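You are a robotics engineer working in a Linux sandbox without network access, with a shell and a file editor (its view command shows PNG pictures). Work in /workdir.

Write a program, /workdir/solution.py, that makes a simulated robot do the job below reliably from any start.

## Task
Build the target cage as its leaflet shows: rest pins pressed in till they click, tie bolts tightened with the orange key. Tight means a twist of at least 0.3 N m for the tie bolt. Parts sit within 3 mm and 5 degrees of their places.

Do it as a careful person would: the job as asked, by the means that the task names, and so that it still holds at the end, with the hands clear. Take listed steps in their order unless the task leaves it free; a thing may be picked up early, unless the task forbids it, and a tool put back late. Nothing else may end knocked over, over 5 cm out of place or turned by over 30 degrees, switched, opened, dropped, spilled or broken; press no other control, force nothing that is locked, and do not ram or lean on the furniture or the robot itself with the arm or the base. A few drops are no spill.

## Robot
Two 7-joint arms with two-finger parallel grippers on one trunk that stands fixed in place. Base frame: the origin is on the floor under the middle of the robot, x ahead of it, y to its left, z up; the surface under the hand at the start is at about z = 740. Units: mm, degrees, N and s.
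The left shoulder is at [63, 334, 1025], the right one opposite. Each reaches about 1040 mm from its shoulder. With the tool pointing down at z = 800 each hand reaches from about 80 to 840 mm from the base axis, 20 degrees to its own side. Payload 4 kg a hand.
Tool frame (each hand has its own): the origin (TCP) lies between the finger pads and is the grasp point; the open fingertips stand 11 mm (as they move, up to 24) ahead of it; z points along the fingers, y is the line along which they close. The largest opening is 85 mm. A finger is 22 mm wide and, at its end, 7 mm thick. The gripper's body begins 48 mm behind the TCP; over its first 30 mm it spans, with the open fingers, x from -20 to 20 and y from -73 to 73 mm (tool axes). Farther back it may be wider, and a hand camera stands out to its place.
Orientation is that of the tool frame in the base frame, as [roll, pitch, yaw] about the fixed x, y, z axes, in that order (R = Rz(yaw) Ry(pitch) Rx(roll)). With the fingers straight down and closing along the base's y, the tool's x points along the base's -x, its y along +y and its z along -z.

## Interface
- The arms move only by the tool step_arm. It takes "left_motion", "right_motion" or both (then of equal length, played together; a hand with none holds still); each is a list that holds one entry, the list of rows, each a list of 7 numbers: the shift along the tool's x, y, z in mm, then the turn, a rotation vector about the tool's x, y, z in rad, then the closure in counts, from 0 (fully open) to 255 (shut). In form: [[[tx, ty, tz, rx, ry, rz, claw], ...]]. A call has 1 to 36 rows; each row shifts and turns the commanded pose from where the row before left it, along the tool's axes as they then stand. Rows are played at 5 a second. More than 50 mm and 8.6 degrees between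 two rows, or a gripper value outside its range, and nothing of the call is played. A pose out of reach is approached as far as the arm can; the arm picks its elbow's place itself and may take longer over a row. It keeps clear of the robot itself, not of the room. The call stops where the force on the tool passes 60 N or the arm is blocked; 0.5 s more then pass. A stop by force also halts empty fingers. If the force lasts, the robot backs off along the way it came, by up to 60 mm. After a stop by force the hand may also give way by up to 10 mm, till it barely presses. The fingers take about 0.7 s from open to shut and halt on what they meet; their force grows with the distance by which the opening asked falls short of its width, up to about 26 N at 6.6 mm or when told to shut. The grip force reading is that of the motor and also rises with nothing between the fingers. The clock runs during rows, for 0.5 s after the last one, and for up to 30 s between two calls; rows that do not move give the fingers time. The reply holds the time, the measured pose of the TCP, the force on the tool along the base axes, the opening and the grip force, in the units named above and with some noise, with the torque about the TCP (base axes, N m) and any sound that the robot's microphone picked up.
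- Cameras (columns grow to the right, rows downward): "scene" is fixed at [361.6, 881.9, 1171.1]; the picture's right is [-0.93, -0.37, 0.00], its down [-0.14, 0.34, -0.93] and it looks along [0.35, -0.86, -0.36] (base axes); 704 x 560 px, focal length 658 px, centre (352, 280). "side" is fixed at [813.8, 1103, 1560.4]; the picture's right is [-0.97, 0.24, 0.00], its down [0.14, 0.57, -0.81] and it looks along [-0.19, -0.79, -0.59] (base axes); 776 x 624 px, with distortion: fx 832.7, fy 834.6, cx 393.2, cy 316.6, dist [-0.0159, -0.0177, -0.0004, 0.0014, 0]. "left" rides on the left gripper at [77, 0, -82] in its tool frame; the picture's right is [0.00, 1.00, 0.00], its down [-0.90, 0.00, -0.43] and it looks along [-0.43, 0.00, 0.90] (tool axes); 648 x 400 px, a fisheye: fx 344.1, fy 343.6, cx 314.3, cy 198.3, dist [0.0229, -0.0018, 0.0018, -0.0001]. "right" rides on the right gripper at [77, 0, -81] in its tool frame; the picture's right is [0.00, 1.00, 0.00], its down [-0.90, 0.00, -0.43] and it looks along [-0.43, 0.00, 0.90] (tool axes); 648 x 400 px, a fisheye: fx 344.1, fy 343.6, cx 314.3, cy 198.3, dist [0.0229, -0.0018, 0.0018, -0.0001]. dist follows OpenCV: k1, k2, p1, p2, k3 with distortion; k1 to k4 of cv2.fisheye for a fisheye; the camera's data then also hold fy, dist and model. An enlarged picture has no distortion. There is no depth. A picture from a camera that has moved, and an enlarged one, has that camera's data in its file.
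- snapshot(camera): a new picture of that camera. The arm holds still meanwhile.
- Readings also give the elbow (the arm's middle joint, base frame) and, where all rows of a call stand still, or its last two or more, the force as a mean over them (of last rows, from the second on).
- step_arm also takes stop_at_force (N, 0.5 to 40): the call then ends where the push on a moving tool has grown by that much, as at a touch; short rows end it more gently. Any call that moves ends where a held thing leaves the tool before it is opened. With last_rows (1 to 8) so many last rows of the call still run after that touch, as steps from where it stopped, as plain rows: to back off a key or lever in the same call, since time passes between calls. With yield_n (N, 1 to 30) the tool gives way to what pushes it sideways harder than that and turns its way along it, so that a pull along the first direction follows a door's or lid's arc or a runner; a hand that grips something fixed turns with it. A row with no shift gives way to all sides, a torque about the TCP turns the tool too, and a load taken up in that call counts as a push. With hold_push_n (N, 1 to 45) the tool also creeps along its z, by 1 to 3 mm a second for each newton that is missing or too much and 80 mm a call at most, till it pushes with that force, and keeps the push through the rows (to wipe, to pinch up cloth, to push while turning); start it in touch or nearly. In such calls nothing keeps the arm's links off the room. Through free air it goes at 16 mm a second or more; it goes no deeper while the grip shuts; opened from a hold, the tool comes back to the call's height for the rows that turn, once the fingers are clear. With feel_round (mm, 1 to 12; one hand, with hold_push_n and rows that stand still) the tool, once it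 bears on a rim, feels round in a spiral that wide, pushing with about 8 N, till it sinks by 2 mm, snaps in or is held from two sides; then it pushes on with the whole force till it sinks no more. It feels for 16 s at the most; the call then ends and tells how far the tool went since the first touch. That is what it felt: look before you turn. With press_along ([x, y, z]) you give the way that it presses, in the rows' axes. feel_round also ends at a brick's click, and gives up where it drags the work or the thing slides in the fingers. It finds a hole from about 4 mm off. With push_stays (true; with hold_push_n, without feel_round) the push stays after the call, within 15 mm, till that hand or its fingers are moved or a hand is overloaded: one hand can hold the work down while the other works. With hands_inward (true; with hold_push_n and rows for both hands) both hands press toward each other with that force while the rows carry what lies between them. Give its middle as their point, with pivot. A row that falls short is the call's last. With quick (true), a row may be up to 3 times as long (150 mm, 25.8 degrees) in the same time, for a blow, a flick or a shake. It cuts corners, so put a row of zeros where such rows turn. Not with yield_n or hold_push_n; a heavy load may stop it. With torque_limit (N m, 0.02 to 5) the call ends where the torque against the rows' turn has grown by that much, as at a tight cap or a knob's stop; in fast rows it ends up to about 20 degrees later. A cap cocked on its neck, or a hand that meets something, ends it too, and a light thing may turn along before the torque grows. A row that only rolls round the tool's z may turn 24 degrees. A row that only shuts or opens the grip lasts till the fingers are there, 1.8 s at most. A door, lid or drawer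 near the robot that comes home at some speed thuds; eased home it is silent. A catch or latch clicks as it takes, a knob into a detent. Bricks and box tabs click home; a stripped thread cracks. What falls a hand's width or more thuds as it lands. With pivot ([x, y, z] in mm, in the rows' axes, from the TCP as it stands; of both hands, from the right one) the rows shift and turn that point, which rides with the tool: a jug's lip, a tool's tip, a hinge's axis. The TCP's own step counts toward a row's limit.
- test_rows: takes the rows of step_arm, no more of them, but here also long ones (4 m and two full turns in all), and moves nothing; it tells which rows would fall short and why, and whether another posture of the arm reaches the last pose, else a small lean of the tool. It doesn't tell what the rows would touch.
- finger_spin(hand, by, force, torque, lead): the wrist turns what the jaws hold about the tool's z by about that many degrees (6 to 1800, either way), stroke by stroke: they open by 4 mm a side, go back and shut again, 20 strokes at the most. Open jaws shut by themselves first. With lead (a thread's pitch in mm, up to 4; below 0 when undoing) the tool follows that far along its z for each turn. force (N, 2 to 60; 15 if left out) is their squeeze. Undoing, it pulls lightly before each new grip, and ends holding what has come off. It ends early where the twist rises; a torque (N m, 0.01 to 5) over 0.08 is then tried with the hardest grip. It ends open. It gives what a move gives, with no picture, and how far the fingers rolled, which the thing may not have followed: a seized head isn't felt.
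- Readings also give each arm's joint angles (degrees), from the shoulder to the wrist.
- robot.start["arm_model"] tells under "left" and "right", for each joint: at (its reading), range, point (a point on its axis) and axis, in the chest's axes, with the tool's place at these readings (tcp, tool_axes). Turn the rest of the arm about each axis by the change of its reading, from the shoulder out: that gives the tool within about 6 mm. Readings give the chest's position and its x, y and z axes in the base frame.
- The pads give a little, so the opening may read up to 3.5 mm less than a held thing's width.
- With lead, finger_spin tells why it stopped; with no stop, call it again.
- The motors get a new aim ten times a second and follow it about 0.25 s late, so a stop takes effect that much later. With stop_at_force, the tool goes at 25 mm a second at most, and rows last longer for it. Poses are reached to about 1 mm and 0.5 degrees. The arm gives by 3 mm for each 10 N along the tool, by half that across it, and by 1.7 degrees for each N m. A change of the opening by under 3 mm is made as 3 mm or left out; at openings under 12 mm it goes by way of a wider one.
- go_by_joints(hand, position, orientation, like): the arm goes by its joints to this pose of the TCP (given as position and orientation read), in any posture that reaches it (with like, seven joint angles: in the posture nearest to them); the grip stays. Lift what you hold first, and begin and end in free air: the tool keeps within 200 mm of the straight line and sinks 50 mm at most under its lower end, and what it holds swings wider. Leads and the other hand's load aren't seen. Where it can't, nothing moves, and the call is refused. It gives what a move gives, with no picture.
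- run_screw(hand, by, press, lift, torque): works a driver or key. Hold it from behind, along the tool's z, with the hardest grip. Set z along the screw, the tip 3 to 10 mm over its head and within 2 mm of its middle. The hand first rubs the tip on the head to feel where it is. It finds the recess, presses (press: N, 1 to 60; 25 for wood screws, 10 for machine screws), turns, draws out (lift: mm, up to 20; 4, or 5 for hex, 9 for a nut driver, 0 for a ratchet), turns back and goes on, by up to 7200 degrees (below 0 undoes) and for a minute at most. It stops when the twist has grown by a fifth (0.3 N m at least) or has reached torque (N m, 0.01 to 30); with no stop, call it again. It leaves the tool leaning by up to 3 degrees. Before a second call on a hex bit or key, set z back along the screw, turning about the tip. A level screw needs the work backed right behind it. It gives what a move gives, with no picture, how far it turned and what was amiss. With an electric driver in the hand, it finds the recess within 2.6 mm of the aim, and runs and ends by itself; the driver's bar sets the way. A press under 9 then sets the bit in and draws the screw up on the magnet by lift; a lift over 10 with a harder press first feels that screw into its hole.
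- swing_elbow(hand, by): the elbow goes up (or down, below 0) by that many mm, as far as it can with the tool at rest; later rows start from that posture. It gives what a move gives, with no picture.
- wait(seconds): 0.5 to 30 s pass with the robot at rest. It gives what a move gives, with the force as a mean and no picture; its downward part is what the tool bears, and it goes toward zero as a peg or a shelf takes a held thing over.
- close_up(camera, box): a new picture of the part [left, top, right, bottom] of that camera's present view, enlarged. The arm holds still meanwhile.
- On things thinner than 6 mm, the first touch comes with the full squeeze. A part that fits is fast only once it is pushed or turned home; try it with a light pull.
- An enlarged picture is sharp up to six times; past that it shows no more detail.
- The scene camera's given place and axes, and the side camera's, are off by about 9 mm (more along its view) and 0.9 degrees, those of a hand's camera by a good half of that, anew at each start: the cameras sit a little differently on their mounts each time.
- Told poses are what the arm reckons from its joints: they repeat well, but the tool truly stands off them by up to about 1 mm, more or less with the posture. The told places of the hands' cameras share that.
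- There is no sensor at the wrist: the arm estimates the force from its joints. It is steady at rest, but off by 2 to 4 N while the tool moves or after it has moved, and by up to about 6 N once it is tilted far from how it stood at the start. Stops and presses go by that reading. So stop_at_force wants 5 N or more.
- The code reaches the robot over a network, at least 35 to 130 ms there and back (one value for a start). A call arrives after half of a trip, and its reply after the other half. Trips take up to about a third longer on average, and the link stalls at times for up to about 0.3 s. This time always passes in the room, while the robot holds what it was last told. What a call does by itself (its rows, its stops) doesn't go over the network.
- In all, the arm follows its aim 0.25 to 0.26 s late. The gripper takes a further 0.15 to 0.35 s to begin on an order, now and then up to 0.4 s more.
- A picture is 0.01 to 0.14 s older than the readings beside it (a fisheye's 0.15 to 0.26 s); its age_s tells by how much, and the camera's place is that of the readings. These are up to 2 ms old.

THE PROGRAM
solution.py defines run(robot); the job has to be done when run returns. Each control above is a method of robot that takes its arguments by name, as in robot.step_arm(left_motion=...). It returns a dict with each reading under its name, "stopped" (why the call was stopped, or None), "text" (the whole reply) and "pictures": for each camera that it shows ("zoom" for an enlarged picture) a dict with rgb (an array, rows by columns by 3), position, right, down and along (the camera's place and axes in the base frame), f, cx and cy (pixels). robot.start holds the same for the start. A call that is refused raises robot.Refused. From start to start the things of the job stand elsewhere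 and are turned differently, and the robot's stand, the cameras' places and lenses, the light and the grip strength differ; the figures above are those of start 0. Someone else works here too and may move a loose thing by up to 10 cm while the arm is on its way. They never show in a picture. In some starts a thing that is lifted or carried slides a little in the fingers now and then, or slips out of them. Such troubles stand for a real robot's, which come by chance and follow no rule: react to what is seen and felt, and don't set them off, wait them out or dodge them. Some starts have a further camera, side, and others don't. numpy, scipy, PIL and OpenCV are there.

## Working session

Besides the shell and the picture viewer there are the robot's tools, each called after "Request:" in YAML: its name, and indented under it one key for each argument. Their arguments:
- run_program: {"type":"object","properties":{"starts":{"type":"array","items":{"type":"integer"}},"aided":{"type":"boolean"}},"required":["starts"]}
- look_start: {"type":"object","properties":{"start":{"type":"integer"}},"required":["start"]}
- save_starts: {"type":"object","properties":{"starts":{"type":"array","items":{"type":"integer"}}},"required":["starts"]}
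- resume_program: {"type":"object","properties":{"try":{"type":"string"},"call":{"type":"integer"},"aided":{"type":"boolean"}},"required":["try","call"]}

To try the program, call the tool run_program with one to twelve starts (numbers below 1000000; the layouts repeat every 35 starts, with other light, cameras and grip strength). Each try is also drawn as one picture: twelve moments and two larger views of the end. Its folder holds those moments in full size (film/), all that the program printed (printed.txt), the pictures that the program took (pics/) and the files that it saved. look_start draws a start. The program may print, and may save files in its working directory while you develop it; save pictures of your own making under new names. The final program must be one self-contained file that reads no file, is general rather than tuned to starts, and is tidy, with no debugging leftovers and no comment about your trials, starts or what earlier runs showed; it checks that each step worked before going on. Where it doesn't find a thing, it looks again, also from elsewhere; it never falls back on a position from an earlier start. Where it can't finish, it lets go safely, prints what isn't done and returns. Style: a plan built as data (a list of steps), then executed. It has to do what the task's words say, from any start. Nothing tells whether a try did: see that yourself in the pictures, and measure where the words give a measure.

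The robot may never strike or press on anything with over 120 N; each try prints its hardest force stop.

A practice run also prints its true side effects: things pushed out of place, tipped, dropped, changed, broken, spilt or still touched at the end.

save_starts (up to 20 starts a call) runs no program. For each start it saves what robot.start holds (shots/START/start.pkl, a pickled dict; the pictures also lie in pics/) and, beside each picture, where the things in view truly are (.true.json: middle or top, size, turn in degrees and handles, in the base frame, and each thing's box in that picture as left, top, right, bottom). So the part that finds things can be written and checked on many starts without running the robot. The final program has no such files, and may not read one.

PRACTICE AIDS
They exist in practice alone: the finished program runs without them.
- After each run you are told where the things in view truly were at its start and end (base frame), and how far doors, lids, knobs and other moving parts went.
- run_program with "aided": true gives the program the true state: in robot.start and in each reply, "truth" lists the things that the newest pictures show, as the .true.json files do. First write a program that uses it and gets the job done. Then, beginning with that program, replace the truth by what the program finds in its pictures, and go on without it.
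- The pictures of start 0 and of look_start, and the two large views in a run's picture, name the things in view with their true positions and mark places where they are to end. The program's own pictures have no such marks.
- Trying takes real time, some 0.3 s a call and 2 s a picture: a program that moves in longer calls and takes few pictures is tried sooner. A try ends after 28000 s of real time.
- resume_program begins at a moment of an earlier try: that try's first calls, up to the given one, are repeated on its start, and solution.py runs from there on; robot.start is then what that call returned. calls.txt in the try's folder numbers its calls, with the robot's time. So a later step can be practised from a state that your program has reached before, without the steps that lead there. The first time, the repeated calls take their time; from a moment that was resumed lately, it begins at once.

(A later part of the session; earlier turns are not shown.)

```bash
cd /workdir; wc -l src/*; ls dev | head -100; cat dev/b.sh; cat dev/e9.py; cat dev/hook.py
```

```text
   123 src/a_geometry.py
   249 src/b_shapes.py
   334 src/c_vision.py
   205 src/d_arms.py
   255 src/e_bench.py
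    80 src/f_routes.py
   222 src/g_search.py
   204 src/h_moves.py
   219 src/i_looking.py
   350 src/j_handling.py
   146 src/k_building.py
   220 src/l_tightening.py
    50 src/m_plan.py
     2 src/z_debug.py
  2659 total
C7.pkl
b.sh
ba0.py
base_old.py
bl.sh
e1.py
e10.py
e2.py
e3.py
e4.py
e5.py
e6.py
e7.py
e8.py
e9.py
ed.py
grip.py
hook.py
lay.py
lg.sh
lib0.py
lib1.py
meas.py
meas2.py
meas3.py
meas4.py
meas5.py
meas6.py
mk.sh
mock.py
mock0.py
mont.py
p.py
phys.py
pm.py
rep.py
scr.sh
src_old
t1.py
t10.py
t11.py
t12.py
t13.py
t14.py
t15.py
t16.py
t17.py
t18.py
t19.py
t2.py
t20.py
t21.py
t22.py
t23.py
t24.py
t25.py
t26.py
t27.py
t28.py
t29.py
t3.py
t30.py
t31.py
t32.py
t33.py
t34.py
t35.py
t36.py
t37.py
t38.py
t4.py
t40.py
t41.py
t42.py
t43.py
t44.py
t45.py
t46.py
t5.py
t50.py
t51.py
t52.py
t53.py
t54.py
t55.py
t56.py
t57.py
t58.py
t59.py
t6.py
t60.py
t61.py
t62.py
t63.py
t64.py
t65.py
t66.py
t67.py
t68.py
t7.py
#!/bin/bash
cd /workdir; cat src/*.py dev/hook.py dev/$1.py > solution.py
if [ -n "$2" ]; then sed -i "s#^RESUME=None#RESUME='/workdir/runs/$2'#" solution.py; fi
python3 -c "
OFFLINE=1
exec(open('solution.py').read())"; python3 -m pyflakes solution.py 2>/dev/null | head
def run(robot):
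    robot=_Spy(robot)
    b=restore(RESUME,robot,Fitter) if RESUME else Fitter(robot)
    if RESUME: _ST['troubles']=0
    try:
        if not RESUME: b.survey()
        execute(b,make_plan(b))
        b.withdraw()
    except Trouble as t: say('GIVE UP',t,loud=True)
    finally: dump(b,'bench.pkl'); say('end',loud=True)
RESUME=None
MAXT=6

import pickle as _pk, time as _tm, io as _io
_T0=_tm.time()
def _f(a,n=1): return np.round(np.asarray(a,float),n).tolist()
_LOG=open('log.txt','w') if 'OFFLINE' not in globals() else None
_ST=dict(calls=0,t=0,views=[])
def say(*a,loud=False):
    s=f'[{_tm.time()-_T0:4.0f}|{_tm.process_time():4.0f}|t{_ST["t"]:.0f}|c{_ST["calls"]}|v{len(_ST["views"])-1}] '+' '.join(str(x) for x in a)
    if _LOG: _LOG.write(s+'\n'); _LOG.flush()
    if loud or not _LOG: print(s,flush=True)
_B=[]
def _dbg(k,*a):
    if k=='seat':
        arm,c,T,d=a; say('seat',arm.name,_f(c[:3,3]),_f(np.degrees(twist_between(np.eye(4),c)[3:]),2),'plate',_f(T[:3,3]),_f(yaw_of(T)),_f(lean(T),2),'off',_f(arm.offset),_f(d))
    elif k=='sight': a[0].merit<.9 and say('sight %.2f'%a[0].merit,a[0].count,_f(a[0].pose[:3,3]))
    elif k=='step': _ST['b']=None; _B[:]=[a[1]]; dump(a[1],f'ck{_ST["calls"]}.pkl'); say('STEP',a[0])
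    elif k=='ck': dump(_B[0],f'ck{_ST["calls"]}.pkl'); say('CK')
    elif k=='check' and a[2]>.7: pass
    elif k=='trouble':
        say('TROUBLE',a[0]); _B.append(1)
        _ST['troubles']=_ST.get('troubles',0)+1
        if _ST['troubles']>MAXT: raise Trouble('dev stop')
    elif isinstance(k,str):
        if len(a)>2 and isinstance(a[-2],Shape):
            sh,T=a[-2:]; a=a[:-2]; n=len(_ST['views'])-1
            if k!='holder': _ST.setdefault('fits',[]).append((n-(k=='inspect' and _ST.get('two',0)==n),k,a[0],T))
            else: _ST['two']=n; _ST.setdefault('fits',[]).append((n,k,(a[0],[(x.name,l) for x,l in _B[0].bench.contents(_B[0].bench.the(_KINDS[a[0]]))]),T))
            c=carry(T,(sh.hull.max(0)+sh.hull.min(0))/2 if k!='holder' else (0,0,-7)); tr=[t for t in _ST.get('truth',[]) if np.linalg.norm(t['centre']-c)<25]
            if tr:
                t=min(tr,key=lambda t:np.linalg.norm(t['centre']-c)); a=(*a,'| err',_f(c-t['centre']),t['yaw'],t['tilt'])
        say(k,*[_f(x,2) if isinstance(x,(np.ndarray,float,np.floating)) else x for x in a])
DEBUG=_dbg
_look=Arm.look
def look(self,points=None):
    v=_look(self,points); _ST['views'].append((self.name,v.pose,v.screens[0][1],self.opening,_ST['calls'])); return v
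Arm.look=look
_review=review
def review(bench,views,outward,thorough):
    _review(bench,views,outward,thorough); say('review',len(views),thorough,{k.name:bench.missing(k) for k in (RACK,LEAFLET,STAND,*PARTS) if bench.missing(k)})
_KINDS={k.name:k for k in (PLATE,RACK,STAND,TRAY,LEAFLET,UNSEEN,*PARTS)}
class _Spy:
    def __init__(s,r): s._r=r; s.start=r.start; s.Refused=r.Refused
    def __getattr__(s,n):
        f=getattr(s._r,n)
        def g(*a,**k):
            _ST['calls']+=1; r=f(*a,**k); _ST['t']=r.get('t',_ST['t'])
            if r.get('truth'): _ST['truth']=r['truth']['things'] if isinstance(r['truth'],dict) else r['truth']
            if r.get('heard') or (r.get('stopped') and 'stop_at_force' not in k): say('  !',n,r.get('heard'),r.get('stopped'))
            if n=='test_rows' and 'every row is in reach' not in r['text']: say('  test_rows:',r['text'][:130].replace('\n',' | '))
            return r
        return g
class _P(_pk.Pickler):
    def persistent_id(s,o):
        if isinstance(o,Kind): return ('kind',o.name)
        if isinstance(o,_Spy): return ('robot',)
        if isinstance(o,View): return ('view',{k:v for k,v in o.__dict__.items() if k in('pose','focal','centre','lens','size')})
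        if isinstance(o,Thing) : return ('thing',id(o),o.__dict__) if id(o) not in s.seen and not s.seen.add(id(o)) else ('thing',id(o),None)
        if isinstance(o,(Arm,Bench)): return ('obj',type(o).__name__,id(o),o.__dict__ if id(o) not in s.seen and not s.seen.add(id(o)) else None)
def dump(b,name):
    for a in b.arms: a.reading={k:v for k,v in a.reading.items() if k!='pictures'}
    with open(name,'wb') as f: p=_P(f); p.seen=set(); p.dump(({k:v for k,v in b.__dict__.items() if k not in('efforts','seats')},_ST))
def restore(name,robot,cls):
    objs={}
    class U(_pk.Unpickler):
        def persistent_load(s,i):
            if i[0]=='kind': return _KINDS[i[1]]
            if i[0]=='robot': return robot
            if i[0]=='view': v=View.__new__(View); v.__dict__.update(i[1]); v.screens=[]; return v
            c,k,d=(Thing,i[1],i[2]) if i[0]=='thing' else (globals()[i[1]],i[2],i[3])
            o=objs.setdefault(k,c.__new__(c))
            if d is not None: o.__dict__.update(d)
            return o
    d,st=U(open(name,'rb')).load(); b=cls.__new__(cls); b.__dict__.update(d); b.efforts={}; b.__dict__.pop('seats',0); _ST.update(st); return b
```

```bash
cd /workdir; cat src/a_*.py src/d_*.py
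```

```text
"""Builds the target cage: rest pins, two storeys of posts and bars, tie bolts.

All lengths are mm and all angles degrees, unless a name says otherwise. Poses are 4 x 4 matrices in the base frame.
"""
import contextlib
import functools
import heapq
import itertools
from dataclasses import dataclass, field

import cv2
import numpy as np
from scipy.optimize import linear_sum_assignment
from scipy.spatial import ConvexHull
from scipy.spatial.transform import Rotation

UP = np.array([0.0, 0.0, 1.0])


class Trouble(Exception):
    """A step did not work out."""


# ---------------------------------------------------------------- geometry

def unit(v):
    v = np.asarray(v, float)
    return v / np.maximum(np.linalg.norm(v, axis=-1, keepdims=True), 1e-12)


def wrap(angle, period=360.0):
    return (angle + period / 2) % period - period / 2


def azimuth(v):
    v = np.asarray(v)
    return np.degrees(np.arctan2(v[..., 1], v[..., 0]))


def level(angle):
    """The level unit vector with this azimuth."""
    a = np.radians(angle)
    return np.stack([np.cos(a), np.sin(a), np.zeros_like(a)], -1)


def pose(position=(0, 0, 0), axes=None):
    T = np.eye(4)
    T[:3, 3] = position
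    if axes is not None:
        T[:3, :3] = axes
    return T


def turn(axis, angle):
    return pose(axes=Rotation.from_euler(axis, angle, degrees=True).as_matrix())


def upright(position, yaw=0.0):
    return pose(position) @ turn("z", yaw)


def inverse(T):
    return pose(-T[:3, :3].T @ T[:3, 3], T[:3, :3].T)


def carry(T, points):
    return np.asarray(points, float) @ T[:3, :3].T + T[:3, 3]


def shifted(T, by):
    return pose(by) @ T


def raised(T, by):
    return shifted(T, UP * by)


def twisted(T, twist):
    """T shifted by twist[:3] and turned about its own origin by the rotation vector twist[3:] (base axes, rad)."""
    return pose(T[:3, 3] + twist[:3], Rotation.from_rotvec(twist[3:]).as_matrix() @ T[:3, :3])


def twist_between(A, B):
    return np.r_[B[:3, 3] - A[:3, 3], Rotation.from_matrix(B[:3, :3] @ A[:3, :3].T).as_rotvec()]


def distance(A, B):
    return float(np.linalg.norm(A[:3, 3] - B[:3, 3]))


def angle_between(a, b):
    return np.degrees(np.arccos(np.clip(np.sum(unit(a) * unit(b), -1), -1, 1)))


def lean(T):
    return float(angle_between(T[:3, 2], UP))


def off_plumb(T):
    return min(lean(T), 180 - lean(T))


def yaw_of(T):
    return float(azimuth(T[:3, 0]))


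def aligned(T, direction):
    """T turned the shortest way about its origin so that its z points along direction."""
    axis = np.cross(T[:3, 2], unit(direction))
    return twisted(T, np.r_[0, 0, 0, unit(axis) * np.radians(angle_between(T[:3, 2], direction))])


def tool_pose(position, heading, tilt=0.0, roll=0.0):
    """Fingers down with the camera toward heading; tilt leans the wrist away from the camera's side."""
    axes = Rotation.from_euler("ZYX", [heading, -tilt, roll], degrees=True).as_matrix() * [1, -1, -1]
    return pose(position, axes)


def tool_angles(T):
    heading, pitch, roll = Rotation.from_matrix(T[:3, :3] * [1, -1, -1]).as_euler("ZYX", degrees=True)
    return np.array([heading, -pitch, roll])



# ---------------------------------------------------------------- arms

UPPER_ARM, FOREARM, HAND_LENGTH = 420.8, 314.4, 309.5
WIDE_OPEN, SHUT = 85, 0
TOUCH, PUSH_LIMIT = 7.0, 30.0       # N


def between(start, goal, step=45.0, swing=8.0, start_heading=None, goal_heading=None):
    """Evenly spaced tool poses that lead from start to goal."""
    a, b = tool_angles(start), tool_angles(goal)
    a[0] = a[0] if start_heading is None else start_heading
    b[0] = a[0] + wrap(b[0] - a[0]) if goal_heading is None else goal_heading
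    count = max(1, int(np.ceil(max(distance(start, goal) / step, np.linalg.norm(b - a) / swing))))
    return [tool_pose(start[:3, 3] + s * (goal[:3, 3] - start[:3, 3]), *(a + s * (b - a)))
            for s in np.arange(1, count + 1) / count]


class Arm:
    """One arm with its gripper and camera. It keeps track of the commanded pose, from which the rows count."""

    def __init__(self, robot, name):
        self.robot, self.name, self.reading = robot, name, robot.start
        self.side = 1 if name == "left" else -1
        chest = pose(robot.start["chest position"], np.array(robot.start["chest axes"]).T)
        self.shoulder = carry(chest, (63, 334 * self.side, 0))
        self.rest = tool_pose(carry(chest, (423, 636 * self.side, 55)), 40 * self.side)
        self.offset = np.zeros(3)
        self.aim, self.doubt, self.asked_opening = self.tool, 0.3, WIDE_OPEN
        self.fisheye = View(robot.start["pictures"][name])
        self.mount = inverse(self.tool) @ self.fisheye.pose     # the camera's pose in the tool frame
        self.mounting = spread(6, 6, 0.7, 0.7)                  # how well that is known
        self.heard = ""
        self.load, self.held = None, None       # the thing in the hand, and its pose in the tool frame

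    @property
    def tool(self):
        axes = Rotation.from_euler("xyz", self.reading[self.name + "_orientation"], degrees=True).as_matrix()
        return pose(self.reading[self.name + "_position"] + self.offset, axes)

    @property
    def opening(self):
        return self.reading[self.name + "_grip_width"]

    @property
    def force(self):
        return np.array(self.reading.get(self.name + "_mean force", self.reading[self.name + "_force"]))

    @property
    def twist(self):
        """The torque on the tool about the plumb line, in N m."""
        return self.reading[self.name + "_torque"][2]

    @property
    def is_resting(self):
        return distance(self.aim, self.rest) < 5

    @property
    def is_wound(self):
        """Whether the upper arm or the forearm is rolled far out of its easy posture."""
        joints = self.reading[self.name + "_joint angles"]
        return abs(joints[2]) > 45 or abs(joints[4]) > 75

    @property
    def is_flipped(self):
        """Whether the wrist is bent the other way than in the easy posture."""
        return self.reading[self.name + "_joint angles"][5] < 0

    @property
    def has_by_head(self):
        """Whether a bolt or the key hangs from the fingers by its head."""
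        return self.load.kind in (BOLT, KEY) and np.linalg.norm(self.held[:3, 3]) < 32 and 10 < self.opening < 19

    def holds(self):
        return self.load is not None and self.asked_opening == SHUT and self.opening > 3

    def heading(self, T, present=False):
        """The heading of T, counted so that a turn between two of them stays within the wrist's range."""
        middle = azimuth(T[:3, 3] - self.shoulder) - present * self.side * self.reading[self.name + "_joint angles"][6]
        return middle + wrap(tool_angles(T)[0] - middle)

    def strain(self, tools):
        """For each tool pose, 0 where the arm is at ease, more near its limits, infinite beyond them."""
        x, z = tools[..., :3, 0], tools[..., :3, 2]
        wrist = tools[..., :3, 3] - HAND_LENGTH * z
        reach, out = np.linalg.norm(wrist - self.shoulder, axis=-1), unit(wrist - self.shoulder)
        left = unit(np.cross(UP, out))
        drop = np.arccos(np.clip((FOREARM ** 2 + reach ** 2 - UPPER_ARM ** 2) / (2 * FOREARM * reach), -1, 1))[..., None]
        forearm = out * np.cos(drop) - np.cross(out, left) * np.sin(drop)
        top, bend = np.cross(forearm, left), angle_between(forearm, z)
        x = x - (forearm + z) * (np.sum(x * forearm, -1) / np.maximum(1 + np.sum(forearm * z, -1), 0.01))[..., None]
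        twist = np.degrees(np.arctan2(np.sum(x * left, -1), np.sum(x * top, -1)))
        swivel = wrap(np.degrees(np.arctan2(np.sum(z * left, -1), -np.sum(z * top, -1))), 180) * np.minimum(bend / 30, 1)
        used = np.stack([(reach - 600) / 118, (400 - reach) / 110, (bend - 80) / 33, (np.abs(twist) - 50) / 100,
                         (np.abs(twist + swivel) - 80) / 82, (300 - np.linalg.norm(wrist[..., :2], axis=-1)) / 80])
        return np.where(used.max(0) > 1, np.inf, np.sum(np.maximum(used, 0) ** 3, 0))

    def rows(self, start, poses):
        claw = 255.0 if self.asked_opening == SHUT else max(0.0, (WIDE_OPEN - self.asked_opening) / 0.334)
        steps = [inverse(a) @ b for a, b in zip([start, *poses], poses)]
        return [[*step[:3, 3], *Rotation.from_matrix(step[:3, :3]).as_rotvec(), claw] for step in steps]

    def can_follow(self, poses):
        keep = np.unique(np.linspace(0, len(poses) - 1, 36).round().astype(int))
        try:
            reply = self.robot.test_rows(**{self.name + "_motion": [self.rows(self.aim, [poses[k] for k in keep])]})
        except self.robot.Refused:
            return False
        return "every row is in reach" in reply["text"]

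    def take_reading(self, reply, doubt):
        """After a call that leaves the commanded pose near the measured one."""
        self.reading = reply
        self.aim, self.doubt = self.tool, doubt
        return reply

    def shift_frame(self, by):
        self.offset, self.aim = self.offset + by, shifted(self.aim, by)

    def play(self, poses, opening=None, **options):
        """Moves through the poses; True if nothing stopped it."""
        self.asked_opening = self.asked_opening if opening is None else opening
        for k in range(0, len(poses), 36):
            start, part = self.aim, poses[k:k + 36]
            self.reading = self.robot.step_arm(**{self.name + "_motion": [self.rows(start, part)]}, **options)
            stop = self.reading["stopped"]
            self.heard += str(self.reading.get("heard") or "")
            if stop and "on the row's line" in stop and "stop_at_force" in options:
                self.aim = min((twisted(a, s * twist_between(a, b)) for a, b in zip([start, *part], part) for s in
                                np.linspace(0, 1, 31)), key=lambda T: distance(T, self.tool))
                self.doubt += 0.1
            elif stop:
                self.take_reading(self.reading, 0.3)
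            if stop and self.load and "left the tool" in stop:
                raise Trouble(f"the {self.load.kind.name} has slipped out of the fingers")
            if stop:
                return False
            self.aim = part[-1]
        return True

    def glide(self, poses, opening=None):
        """Moves through free air, stands still and squares the commanded pose with the measured one."""
        if not self.play([*poses, poses[-1], poses[-1]], opening):
            return False
        error = twist_between(self.aim, self.tool)
        if np.linalg.norm(error[:3]) > 2.5 or np.linalg.norm(error[3:]) > 0.02:
            self.take_reading(self.reading, 1.0)
            return False
        gain = self.doubt / (self.doubt + 1)
        self.aim, self.doubt = twisted(self.aim, gain * error), gain
        return True

    def creep(self, goal, force, step=2.0):
        """Straight down or up to the goal, till the tool meets this force; it allows for how the tool stands off its aim."""
        goal = twisted(goal, twist_between(self.tool, self.aim) * (1, 1, 0, 1, 1, 1))
        top = raised(goal, self.aim[2, 3] - goal[2, 3])
        return self.play([*between(self.aim, top), *between(top, goal, step)], stop_at_force=force)

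    def push(self, heights):
        """Aims at one height after the other, till something snaps home, and eases off; it steers against the arm's give."""
        aim, tool = self.aim, self.tool
        for height in heights:
            goal = twisted(self.aim, -1.5 * twist_between(tool, self.tool) * (1, 1, 0, 1, 1, 1))
            goal[2, 3] = min(goal[2, 3], height)
            went_on = self.play(between(self.aim, goal, 2.5), stop_at_force=PUSH_LIMIT)
            if DEBUG: DEBUG("push", self.tool[2, 3] - heights[0] - 2, twist_between(tool, self.tool)[[0, 1, 3, 4]] * (1, 1, 57.3, 57.3), self.force, self.heard)
            if not went_on or "snap" in self.heard or self.force[2] > PUSH_LIMIT:
                break
        self.play(between(self.aim, raised(aim, self.tool[2, 3] - aim[2, 3]), 8))

    def rise(self, by, step=30.0):
        return self.glide(between(self.aim, raised(self.aim, by), step))

    def grip(self, opening):
        self.play([self.aim], opening)
        return self.opening

    def look(self, points=None):
        """A picture as the hand stands: enlarged to the points, if there are any and they fit into one."""
        box = None
        if points is not None:
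            self.fisheye.pose = self.tool @ self.mount
            pixels = np.clip(self.fisheye.project(points), 0, self.fisheye.size)
            half = max(np.ptp(pixels, axis=0).max() / 2 + 10, 70)
            if half < 270:
                halves = np.minimum(half, self.fisheye.size / 2)
                middle = np.clip((pixels.min(0) + pixels.max(0)) / 2, halves, self.fisheye.size - halves)
                box = [int(k) for k in (*(middle - halves), *(middle + halves))]
        if box is None:
            picture = self.robot.snapshot(camera=self.name)["pictures"][self.name]
        else:
            picture = self.robot.close_up(camera=self.name, box=box)["pictures"]["zoom"]
        return View(picture, self.tool @ self.mount, [(hand_shape(round(self.opening)), self.tool)])

    def swing_to(self, goal):
        """By the joints, into the easy posture: the elbow up and in line with the hand. False if it finds no way."""
        orientation = Rotation.from_matrix(goal[:3, :3]).as_euler("xyz", degrees=True)
        outward = float(azimuth(goal[:3, 3] - self.shoulder))
        easy = [-self.side * outward, 22, 0, 83, 0, 85, -self.side * wrap(tool_angles(goal)[0] - outward)]
        try:
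            self.take_reading(self.robot.go_by_joints(hand=self.name, position=list(goal[:3, 3] - self.offset),
                                                      orientation=list(orientation), like=easy), 1.0)
        except self.robot.Refused:
            return False
        return distance(self.tool, goal) < 5
```

```bash
cd /workdir; cat src/e_*.py
```

```text
# ---------------------------------------------------------------- kinds of things

@dataclass(eq=False)
class Grip:
    """Where the pads go, the line along which they close, and the width there; in the thing's frame."""
    point: tuple
    across: np.ndarray
    width: float
    cost: float = 0.0
    leans: tuple = (0, 90)      # how far from plumb the thing's z may be
    headroom: float = None      # how far under the point the fingers may go, if the thing itself sets the limit


@dataclass(eq=False)
class Kind:
    name: str
    shape: Shape
    signs: list = ()            # (channel, shape): what stands out in a picture
    count: int = 1
    attitudes: list = (np.eye(4),)      # how it usually rests
    odd_attitudes: list = ()    # how it may come to rest after a fall
    doubles: list = (np.eye(4),)        # poses in its own frame that have the same signs
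    likenesses: list = (np.eye(4),)     # poses in its own frame that leave it as it is
    grips: list = ()
    holes: list = ()            # (kind, pose) of what it can hold

    @property
    def is_round(self):
        return len(self.likenesses) > 12

    def rests(self):
        """All the attitudes in which it rests on a level face."""
        return [attitude @ likeness for attitude in self.attitudes if abs(wrap(lean(attitude), 90)) < 5 for likeness in self.likenesses]

    def resting(self, attitude, z):
        """The pose with this attitude in which it bears on height z, its signs over the origin."""
        middle = carry(attitude, np.vstack([sign.hull for _, sign in self.signs])).mean(0)
        return shifted(attitude, (-middle[0], -middle[1], z - carry(attitude, self.shape.hull)[:, 2].min()))


def discs(centres, radius):
    shape = Shape()
    for centre in centres:
        shape.loft([(centre[2] - 1.5, circle(radius, 12)), (centre[2] + 1.5, circle(radius, 12))], centre=centre[:2])
    return shape.done()


def hole_signs(holes, radius):
    return [(GREY, discs([(x, y, 0) for x, y in holes], radius))]


def turns(axis, angles, about=(0, 0, 0)):
    return [pose(about) @ turn(axis, angle) @ inverse(pose(about)) for angle in angles]


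def round_grips(z, width, **more):
    return [Grip((0, 0, z), level(angle), width, **more) for angle in np.arange(0.0, 180, 15)]


def bar_kind(name, half_span, dots, offsets):
    shape = bar_shape(half_span, dots)
    return Kind(name, shape, [(GREY, shape)], 2,
                odd_attitudes=[*turns("x", [90]), *turns("y", (10, 25, 45, 65, 90))], doubles=turns("x", (0, 90, 180, 270)),
                likenesses=[spin @ flip for spin in turns("z", (0, 180)) for flip in turns("x", (0, 180))],
                grips=[Grip((x, 0, 0), across, width, abs(x) / 40) for x in offsets
                       for across, width in ((level(90.0), 24.0), (UP, BAR_HEIGHT))])


def post_kind():
    shape = post_shape()
    sides = [Grip((0, 0, z), level(angle), width, cost + 0.3 * (z == 0), leans) for z in (10, 0, -10)
             for first, width, cost, leans in ((30, 22.0, 0.0, (0, 90)), (0, 25.0, 0.0, (45, 90)), (0, 25.0, 1.0, (0, 45)))
             for angle in (first, first + 60.0, first + 120.0)]
    return Kind("post", shape, [(GREY, shape)], 8, turns("x", (0, 90, 66)), turns("x", (78, 50, 25)), turns("z", (0, 30, 60, 90)),
                [spin @ flip for spin in turns("z", (0, 120, 240)) for flip in turns("x", (0, 180))],
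                sides + [Grip((0, 0, 0), UP, POST_BODY + 2 * SPIGOT, 1.0, (80, 90))])


def pin_kind():
    cap = Shape().lathe([(-11, 7.25), (0, 7.25)]).done()
    return Kind("rest pin", pin_shape(), [(WARM, cap)], 3, turns("y", [89.1]), turns("y", (60, 120, 0)),
                turns("x", range(0, 360, 30), (0, 0, -5.5)), turns("z", range(0, 360, 15)),
                round_grips(-10, 14.5) + round_grips(-24, 13.8, cost=1.0, leans=(20, 90)) +
                [Grip((0, 0, -(PIN_BODY + PIN_STEM) / 2), UP, PIN_BODY + PIN_STEM, 1.5, (80, 90))])


def bolt_kind():
    shape = bolt_shape()
    return Kind("tie bolt", shape, [(GREY, shape)], 4, turns("y", [87.1]), turns("y", (80, 70, 55, 40, 20)),
                turns("x", (0, 180), (0, 0, -BOLT_LENGTH / 2)), turns("z", range(0, 360, 15)),
                round_grips(-2, 13.0, leans=(0, 15), headroom=5.3) +
                [grip for z in (-35, -60, -90, -125) for grip in round_grips(z, 7.7, cost=0.6 - z / 90, leans=(8, 90))])


def key_kind():
    handle = Shape().block(29, 7.8, -10, 10).done()
    return Kind("key", key_shape(), [(WARM, handle)], 1, turns("x", [86.7]), [*turns("x", (60, 110)), *turns("y", (45, 90))],
                turns("x", range(0, 360, 30)), turns("z", (0, 180)),
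                [Grip((0, 0, -8), level(90.0), 15.7, leans=(0, 20)), Grip((0, 0, 0), level(0.0), 59.6, 1.0, (20, 90)),
                 *(Grip((x, 0, 0), across, width, 1.5, (20, 90)) for x in (-19, 19) for across, width in ((UP, 20), (level(90.0), 16))),
                 *(grip for z in (-28, -50, -72) for grip in round_grips(z, 6.4, cost=2.0, leans=(20, 90)))])


def leaflet_kind():
    drawing = Shape().add(Shape().block(62, 34, -8, 8).done(), DRAWING).done()
    return Kind("leaflet", leaflet_shape(), [(WARM, discs(DRAWN_PINS, 5.0)), (GREY, drawing)])


POST, PIN, BOLT, KEY, LEAFLET = post_kind(), pin_kind(), bolt_kind(), key_kind(), leaflet_kind()
LONG_BAR = bar_kind("long bar", 80, (-48, -16, 16, 48), (0, -20, 20, -40, 40, -75, 75))
SHORT_BAR = bar_kind("short bar", 36, (-16, 16), (0, -15, 15, -30, 30, -42, 42))

STOREY = POST_BODY + BAR_HEIGHT
BOLT_TRAVEL, RECESS = 3.7, 4.0
PIN_SEATS = [pose((*hole, PIN_BODY)) for hole in PIN_HOLES]
LOWER_POST_SEATS, UPPER_POST_SEATS = ([pose((*hole, z + POST_BODY / 2)) for hole in CORNER_HOLES] for z in (0, STOREY))
LONG_BAR_SEATS = [pose((0, y, STOREY - BAR_HEIGHT / 2)) for y in (-36, 36)]
SHORT_BAR_SEATS = [upright((x, 0, 2 * STOREY - BAR_HEIGHT / 2), 90) for x in (-80, 80)]
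BOLT_SEATS = [pose((*hole, 2 * STOREY + BOLT_WASHER + BOLT_TRAVEL)) for hole in CORNER_HOLES]
CAGE = [(PIN, PIN_SEATS), (POST, LOWER_POST_SEATS), (LONG_BAR, LONG_BAR_SEATS), (POST, UPPER_POST_SEATS),
        (SHORT_BAR, SHORT_BAR_SEATS), (BOLT, BOLT_SEATS)]

PLATE = Kind("plate", plate_shape(), hole_signs(CORNER_HOLES, 7.5) + hole_signs(PIN_HOLES, 4.5) +
             [(WARM, Shape().block(50, 3, -1.5, 1.5, (0, -49)).done())],
             holes=[(kind, seat) for kind, seats in CAGE for seat in seats] +
             [(KEY, raised(seat, KEY_LENGTH - RECESS - BOLT_TRAVEL / 2)) for seat in BOLT_SEATS])
STAND = Kind("post stand", stand_shape(), hole_signs(STAND_HOLES, 8.0),
             holes=[(POST, pose((*hole, POST_BODY / 2))) for hole in STAND_HOLES])
RACK = Kind("rack", rack_shape(), hole_signs([(0, 0), *RACK_PINS, *RACK_BOLTS], 4.5),
            holes=[(KEY, upright((0, 0, KEY_LENGTH - RACK_DEPTH), 90)), *((PIN, pose((*h, PIN_BODY))) for h in RACK_PINS),
                   *((BOLT, pose((*h, BOLT_LENGTH - RACK_DEPTH))) for h in RACK_BOLTS)])
TRAY = Kind("tray", tray_shape())
TRAY_BESIDE_STAND = pose((-45, 229, -STAND_THICKNESS))
PARTS = (KEY, PIN, BOLT, LONG_BAR, SHORT_BAR, POST)
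UNSEEN = Kind("room for what is not yet seen", Shape().block(500, 700, 0, 165).block(250, 700, 0, 300, (370, 0)).done())


# ---------------------------------------------------------------- what is known of the bench

@dataclass(eq=False)
class Thing:
    """Its pose counts from the thing that it sits in, if there is one."""
    kind: Kind
    local: np.ndarray
    holder: "Thing" = None
    seated: bool = False        # seen from close by to be home in the cage
    tight: bool = False
    stops: int = 0              # how often it was laid down on its way to the cage
    misses: int = 0             # how often the key did not find its recess

    @property
    def pose(self):
        return self.local if self.holder is None else self.holder.pose @ self.local

    @pose.setter
    def pose(self, T):
        self.local = T if self.holder is None else inverse(self.holder.pose) @ T

    @property
    def body(self):
        return self.kind.shape, self.pose


class Relief:
    """The height of the bench at each spot, with the things on it widened by each of three margins."""
    CELL, LOW, SIZE, MARGINS = 1.5, np.array([-150.0, -1050.0]), (900, 1400), (2.0, 5.0, 12.0)

    def __init__(self, table, things):
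        self.tops = np.full((len(self.MARGINS), *self.SIZE), table, np.float32)
        for thing in things:
            (row, column), patch = self.patch(thing.kind.shape, thing.pose.round(3).tobytes())
            window = self.tops[:, row:row + patch.shape[1], column:column + patch.shape[2]]
            np.maximum(window, patch[:, :window.shape[1], :window.shape[2]], out=window)

    @classmethod
    def cells(cls, points):
        return np.clip((points[..., :2] - cls.LOW) / cls.CELL + 0.5, 0, np.array(cls.SIZE) - 1).astype(int)

    @classmethod
    @functools.lru_cache(200)
    def patch(cls, shape, pose_bytes):
        T = np.frombuffer(pose_bytes).reshape(4, 4)
        hull = carry(T, shape.hull)
        low, high = cls.cells(hull.min(0) - 15), cls.cells(hull.max(0) + 15) + 1
        spots = cls.LOW + cls.CELL * np.moveaxis(np.mgrid[low[0]:high[0], low[1]:high[1]], 0, -1)
        top = np.zeros(high - low, np.float32)
        for planes in shape.solids:
            planes = planes @ inverse(T)
            rise = np.where(np.abs(planes[:, 2]) < 1e-6, 1e-6, planes[:, 2])
            heights = -(spots @ planes[:, :2].T + planes[:, 3]) / rise
            roof, floor = heights[..., rise > 0].min(-1), heights[..., rise < 0].max(-1)
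            top = np.maximum(top, np.where(roof > floor, roof, 0).astype(np.float32))
        sizes = [2 * round(margin / cls.CELL) + 1 for margin in cls.MARGINS]
        return low, np.array([cv2.dilate(top, cv2.getStructuringElement(cv2.MORPH_ELLIPSE, (k, k))) for k in sizes])

    def height(self, points, grade):
        cells = self.cells(np.asarray(points))
        return self.tops[grade, cells[..., 0], cells[..., 1]]

    def gap(self, points, grade):
        """How far the points could sink."""
        return np.min(points[..., 2] - self.height(points, grade), -1)

    def room(self, points):
        """How many of the margins the points keep."""
        return sum(self.gap(points, grade) > 0.8 for grade in range(len(self.MARGINS)))


TABLE_GUESS = 740.0


class Bench:
    def __init__(self, things=(), table=TABLE_GUESS):
        self.things, self.table = list(things), table
        self.ground = []        # outlines that are known to lie on the table

    def all(self, kind):
        return [thing for thing in self.things if thing.kind is kind]

    def the(self, kind):
        return next(iter(self.all(kind)), None)

    def parts(self):
        return [thing for thing in self.things if thing.kind.grips]

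    def loose(self):
        return [thing for thing in self.parts() if thing.holder is not self.the(PLATE)]

    def cage(self):
        return [thing for thing in self.parts() if thing.holder is self.the(PLATE)]

    def contents(self, holder, without=()):
        return [(thing.kind, thing.local) for thing in self.things if thing.holder is holder and thing not in without]

    def occupant(self, holder, local):
        return next((thing for thing in self.things if thing.holder is holder and distance(thing.local, local) < 6), None)

    def missing(self, kind):
        return kind.count - len(self.all(kind))

    def family(self, holder):
        return [thing for thing in self.things if holder is not None and holder in (thing, thing.holder)]

    def add(self, kind, local, holder=None):
        self.things.append(Thing(kind, local, holder))
        return self.things[-1]

    def relief(self, without=(), more=()):
        return Relief(self.table, [thing for thing in self.things if thing not in without] + list(more))

    def screens(self, without=()):
        return [thing.body for thing in self.things if thing not in without]
```

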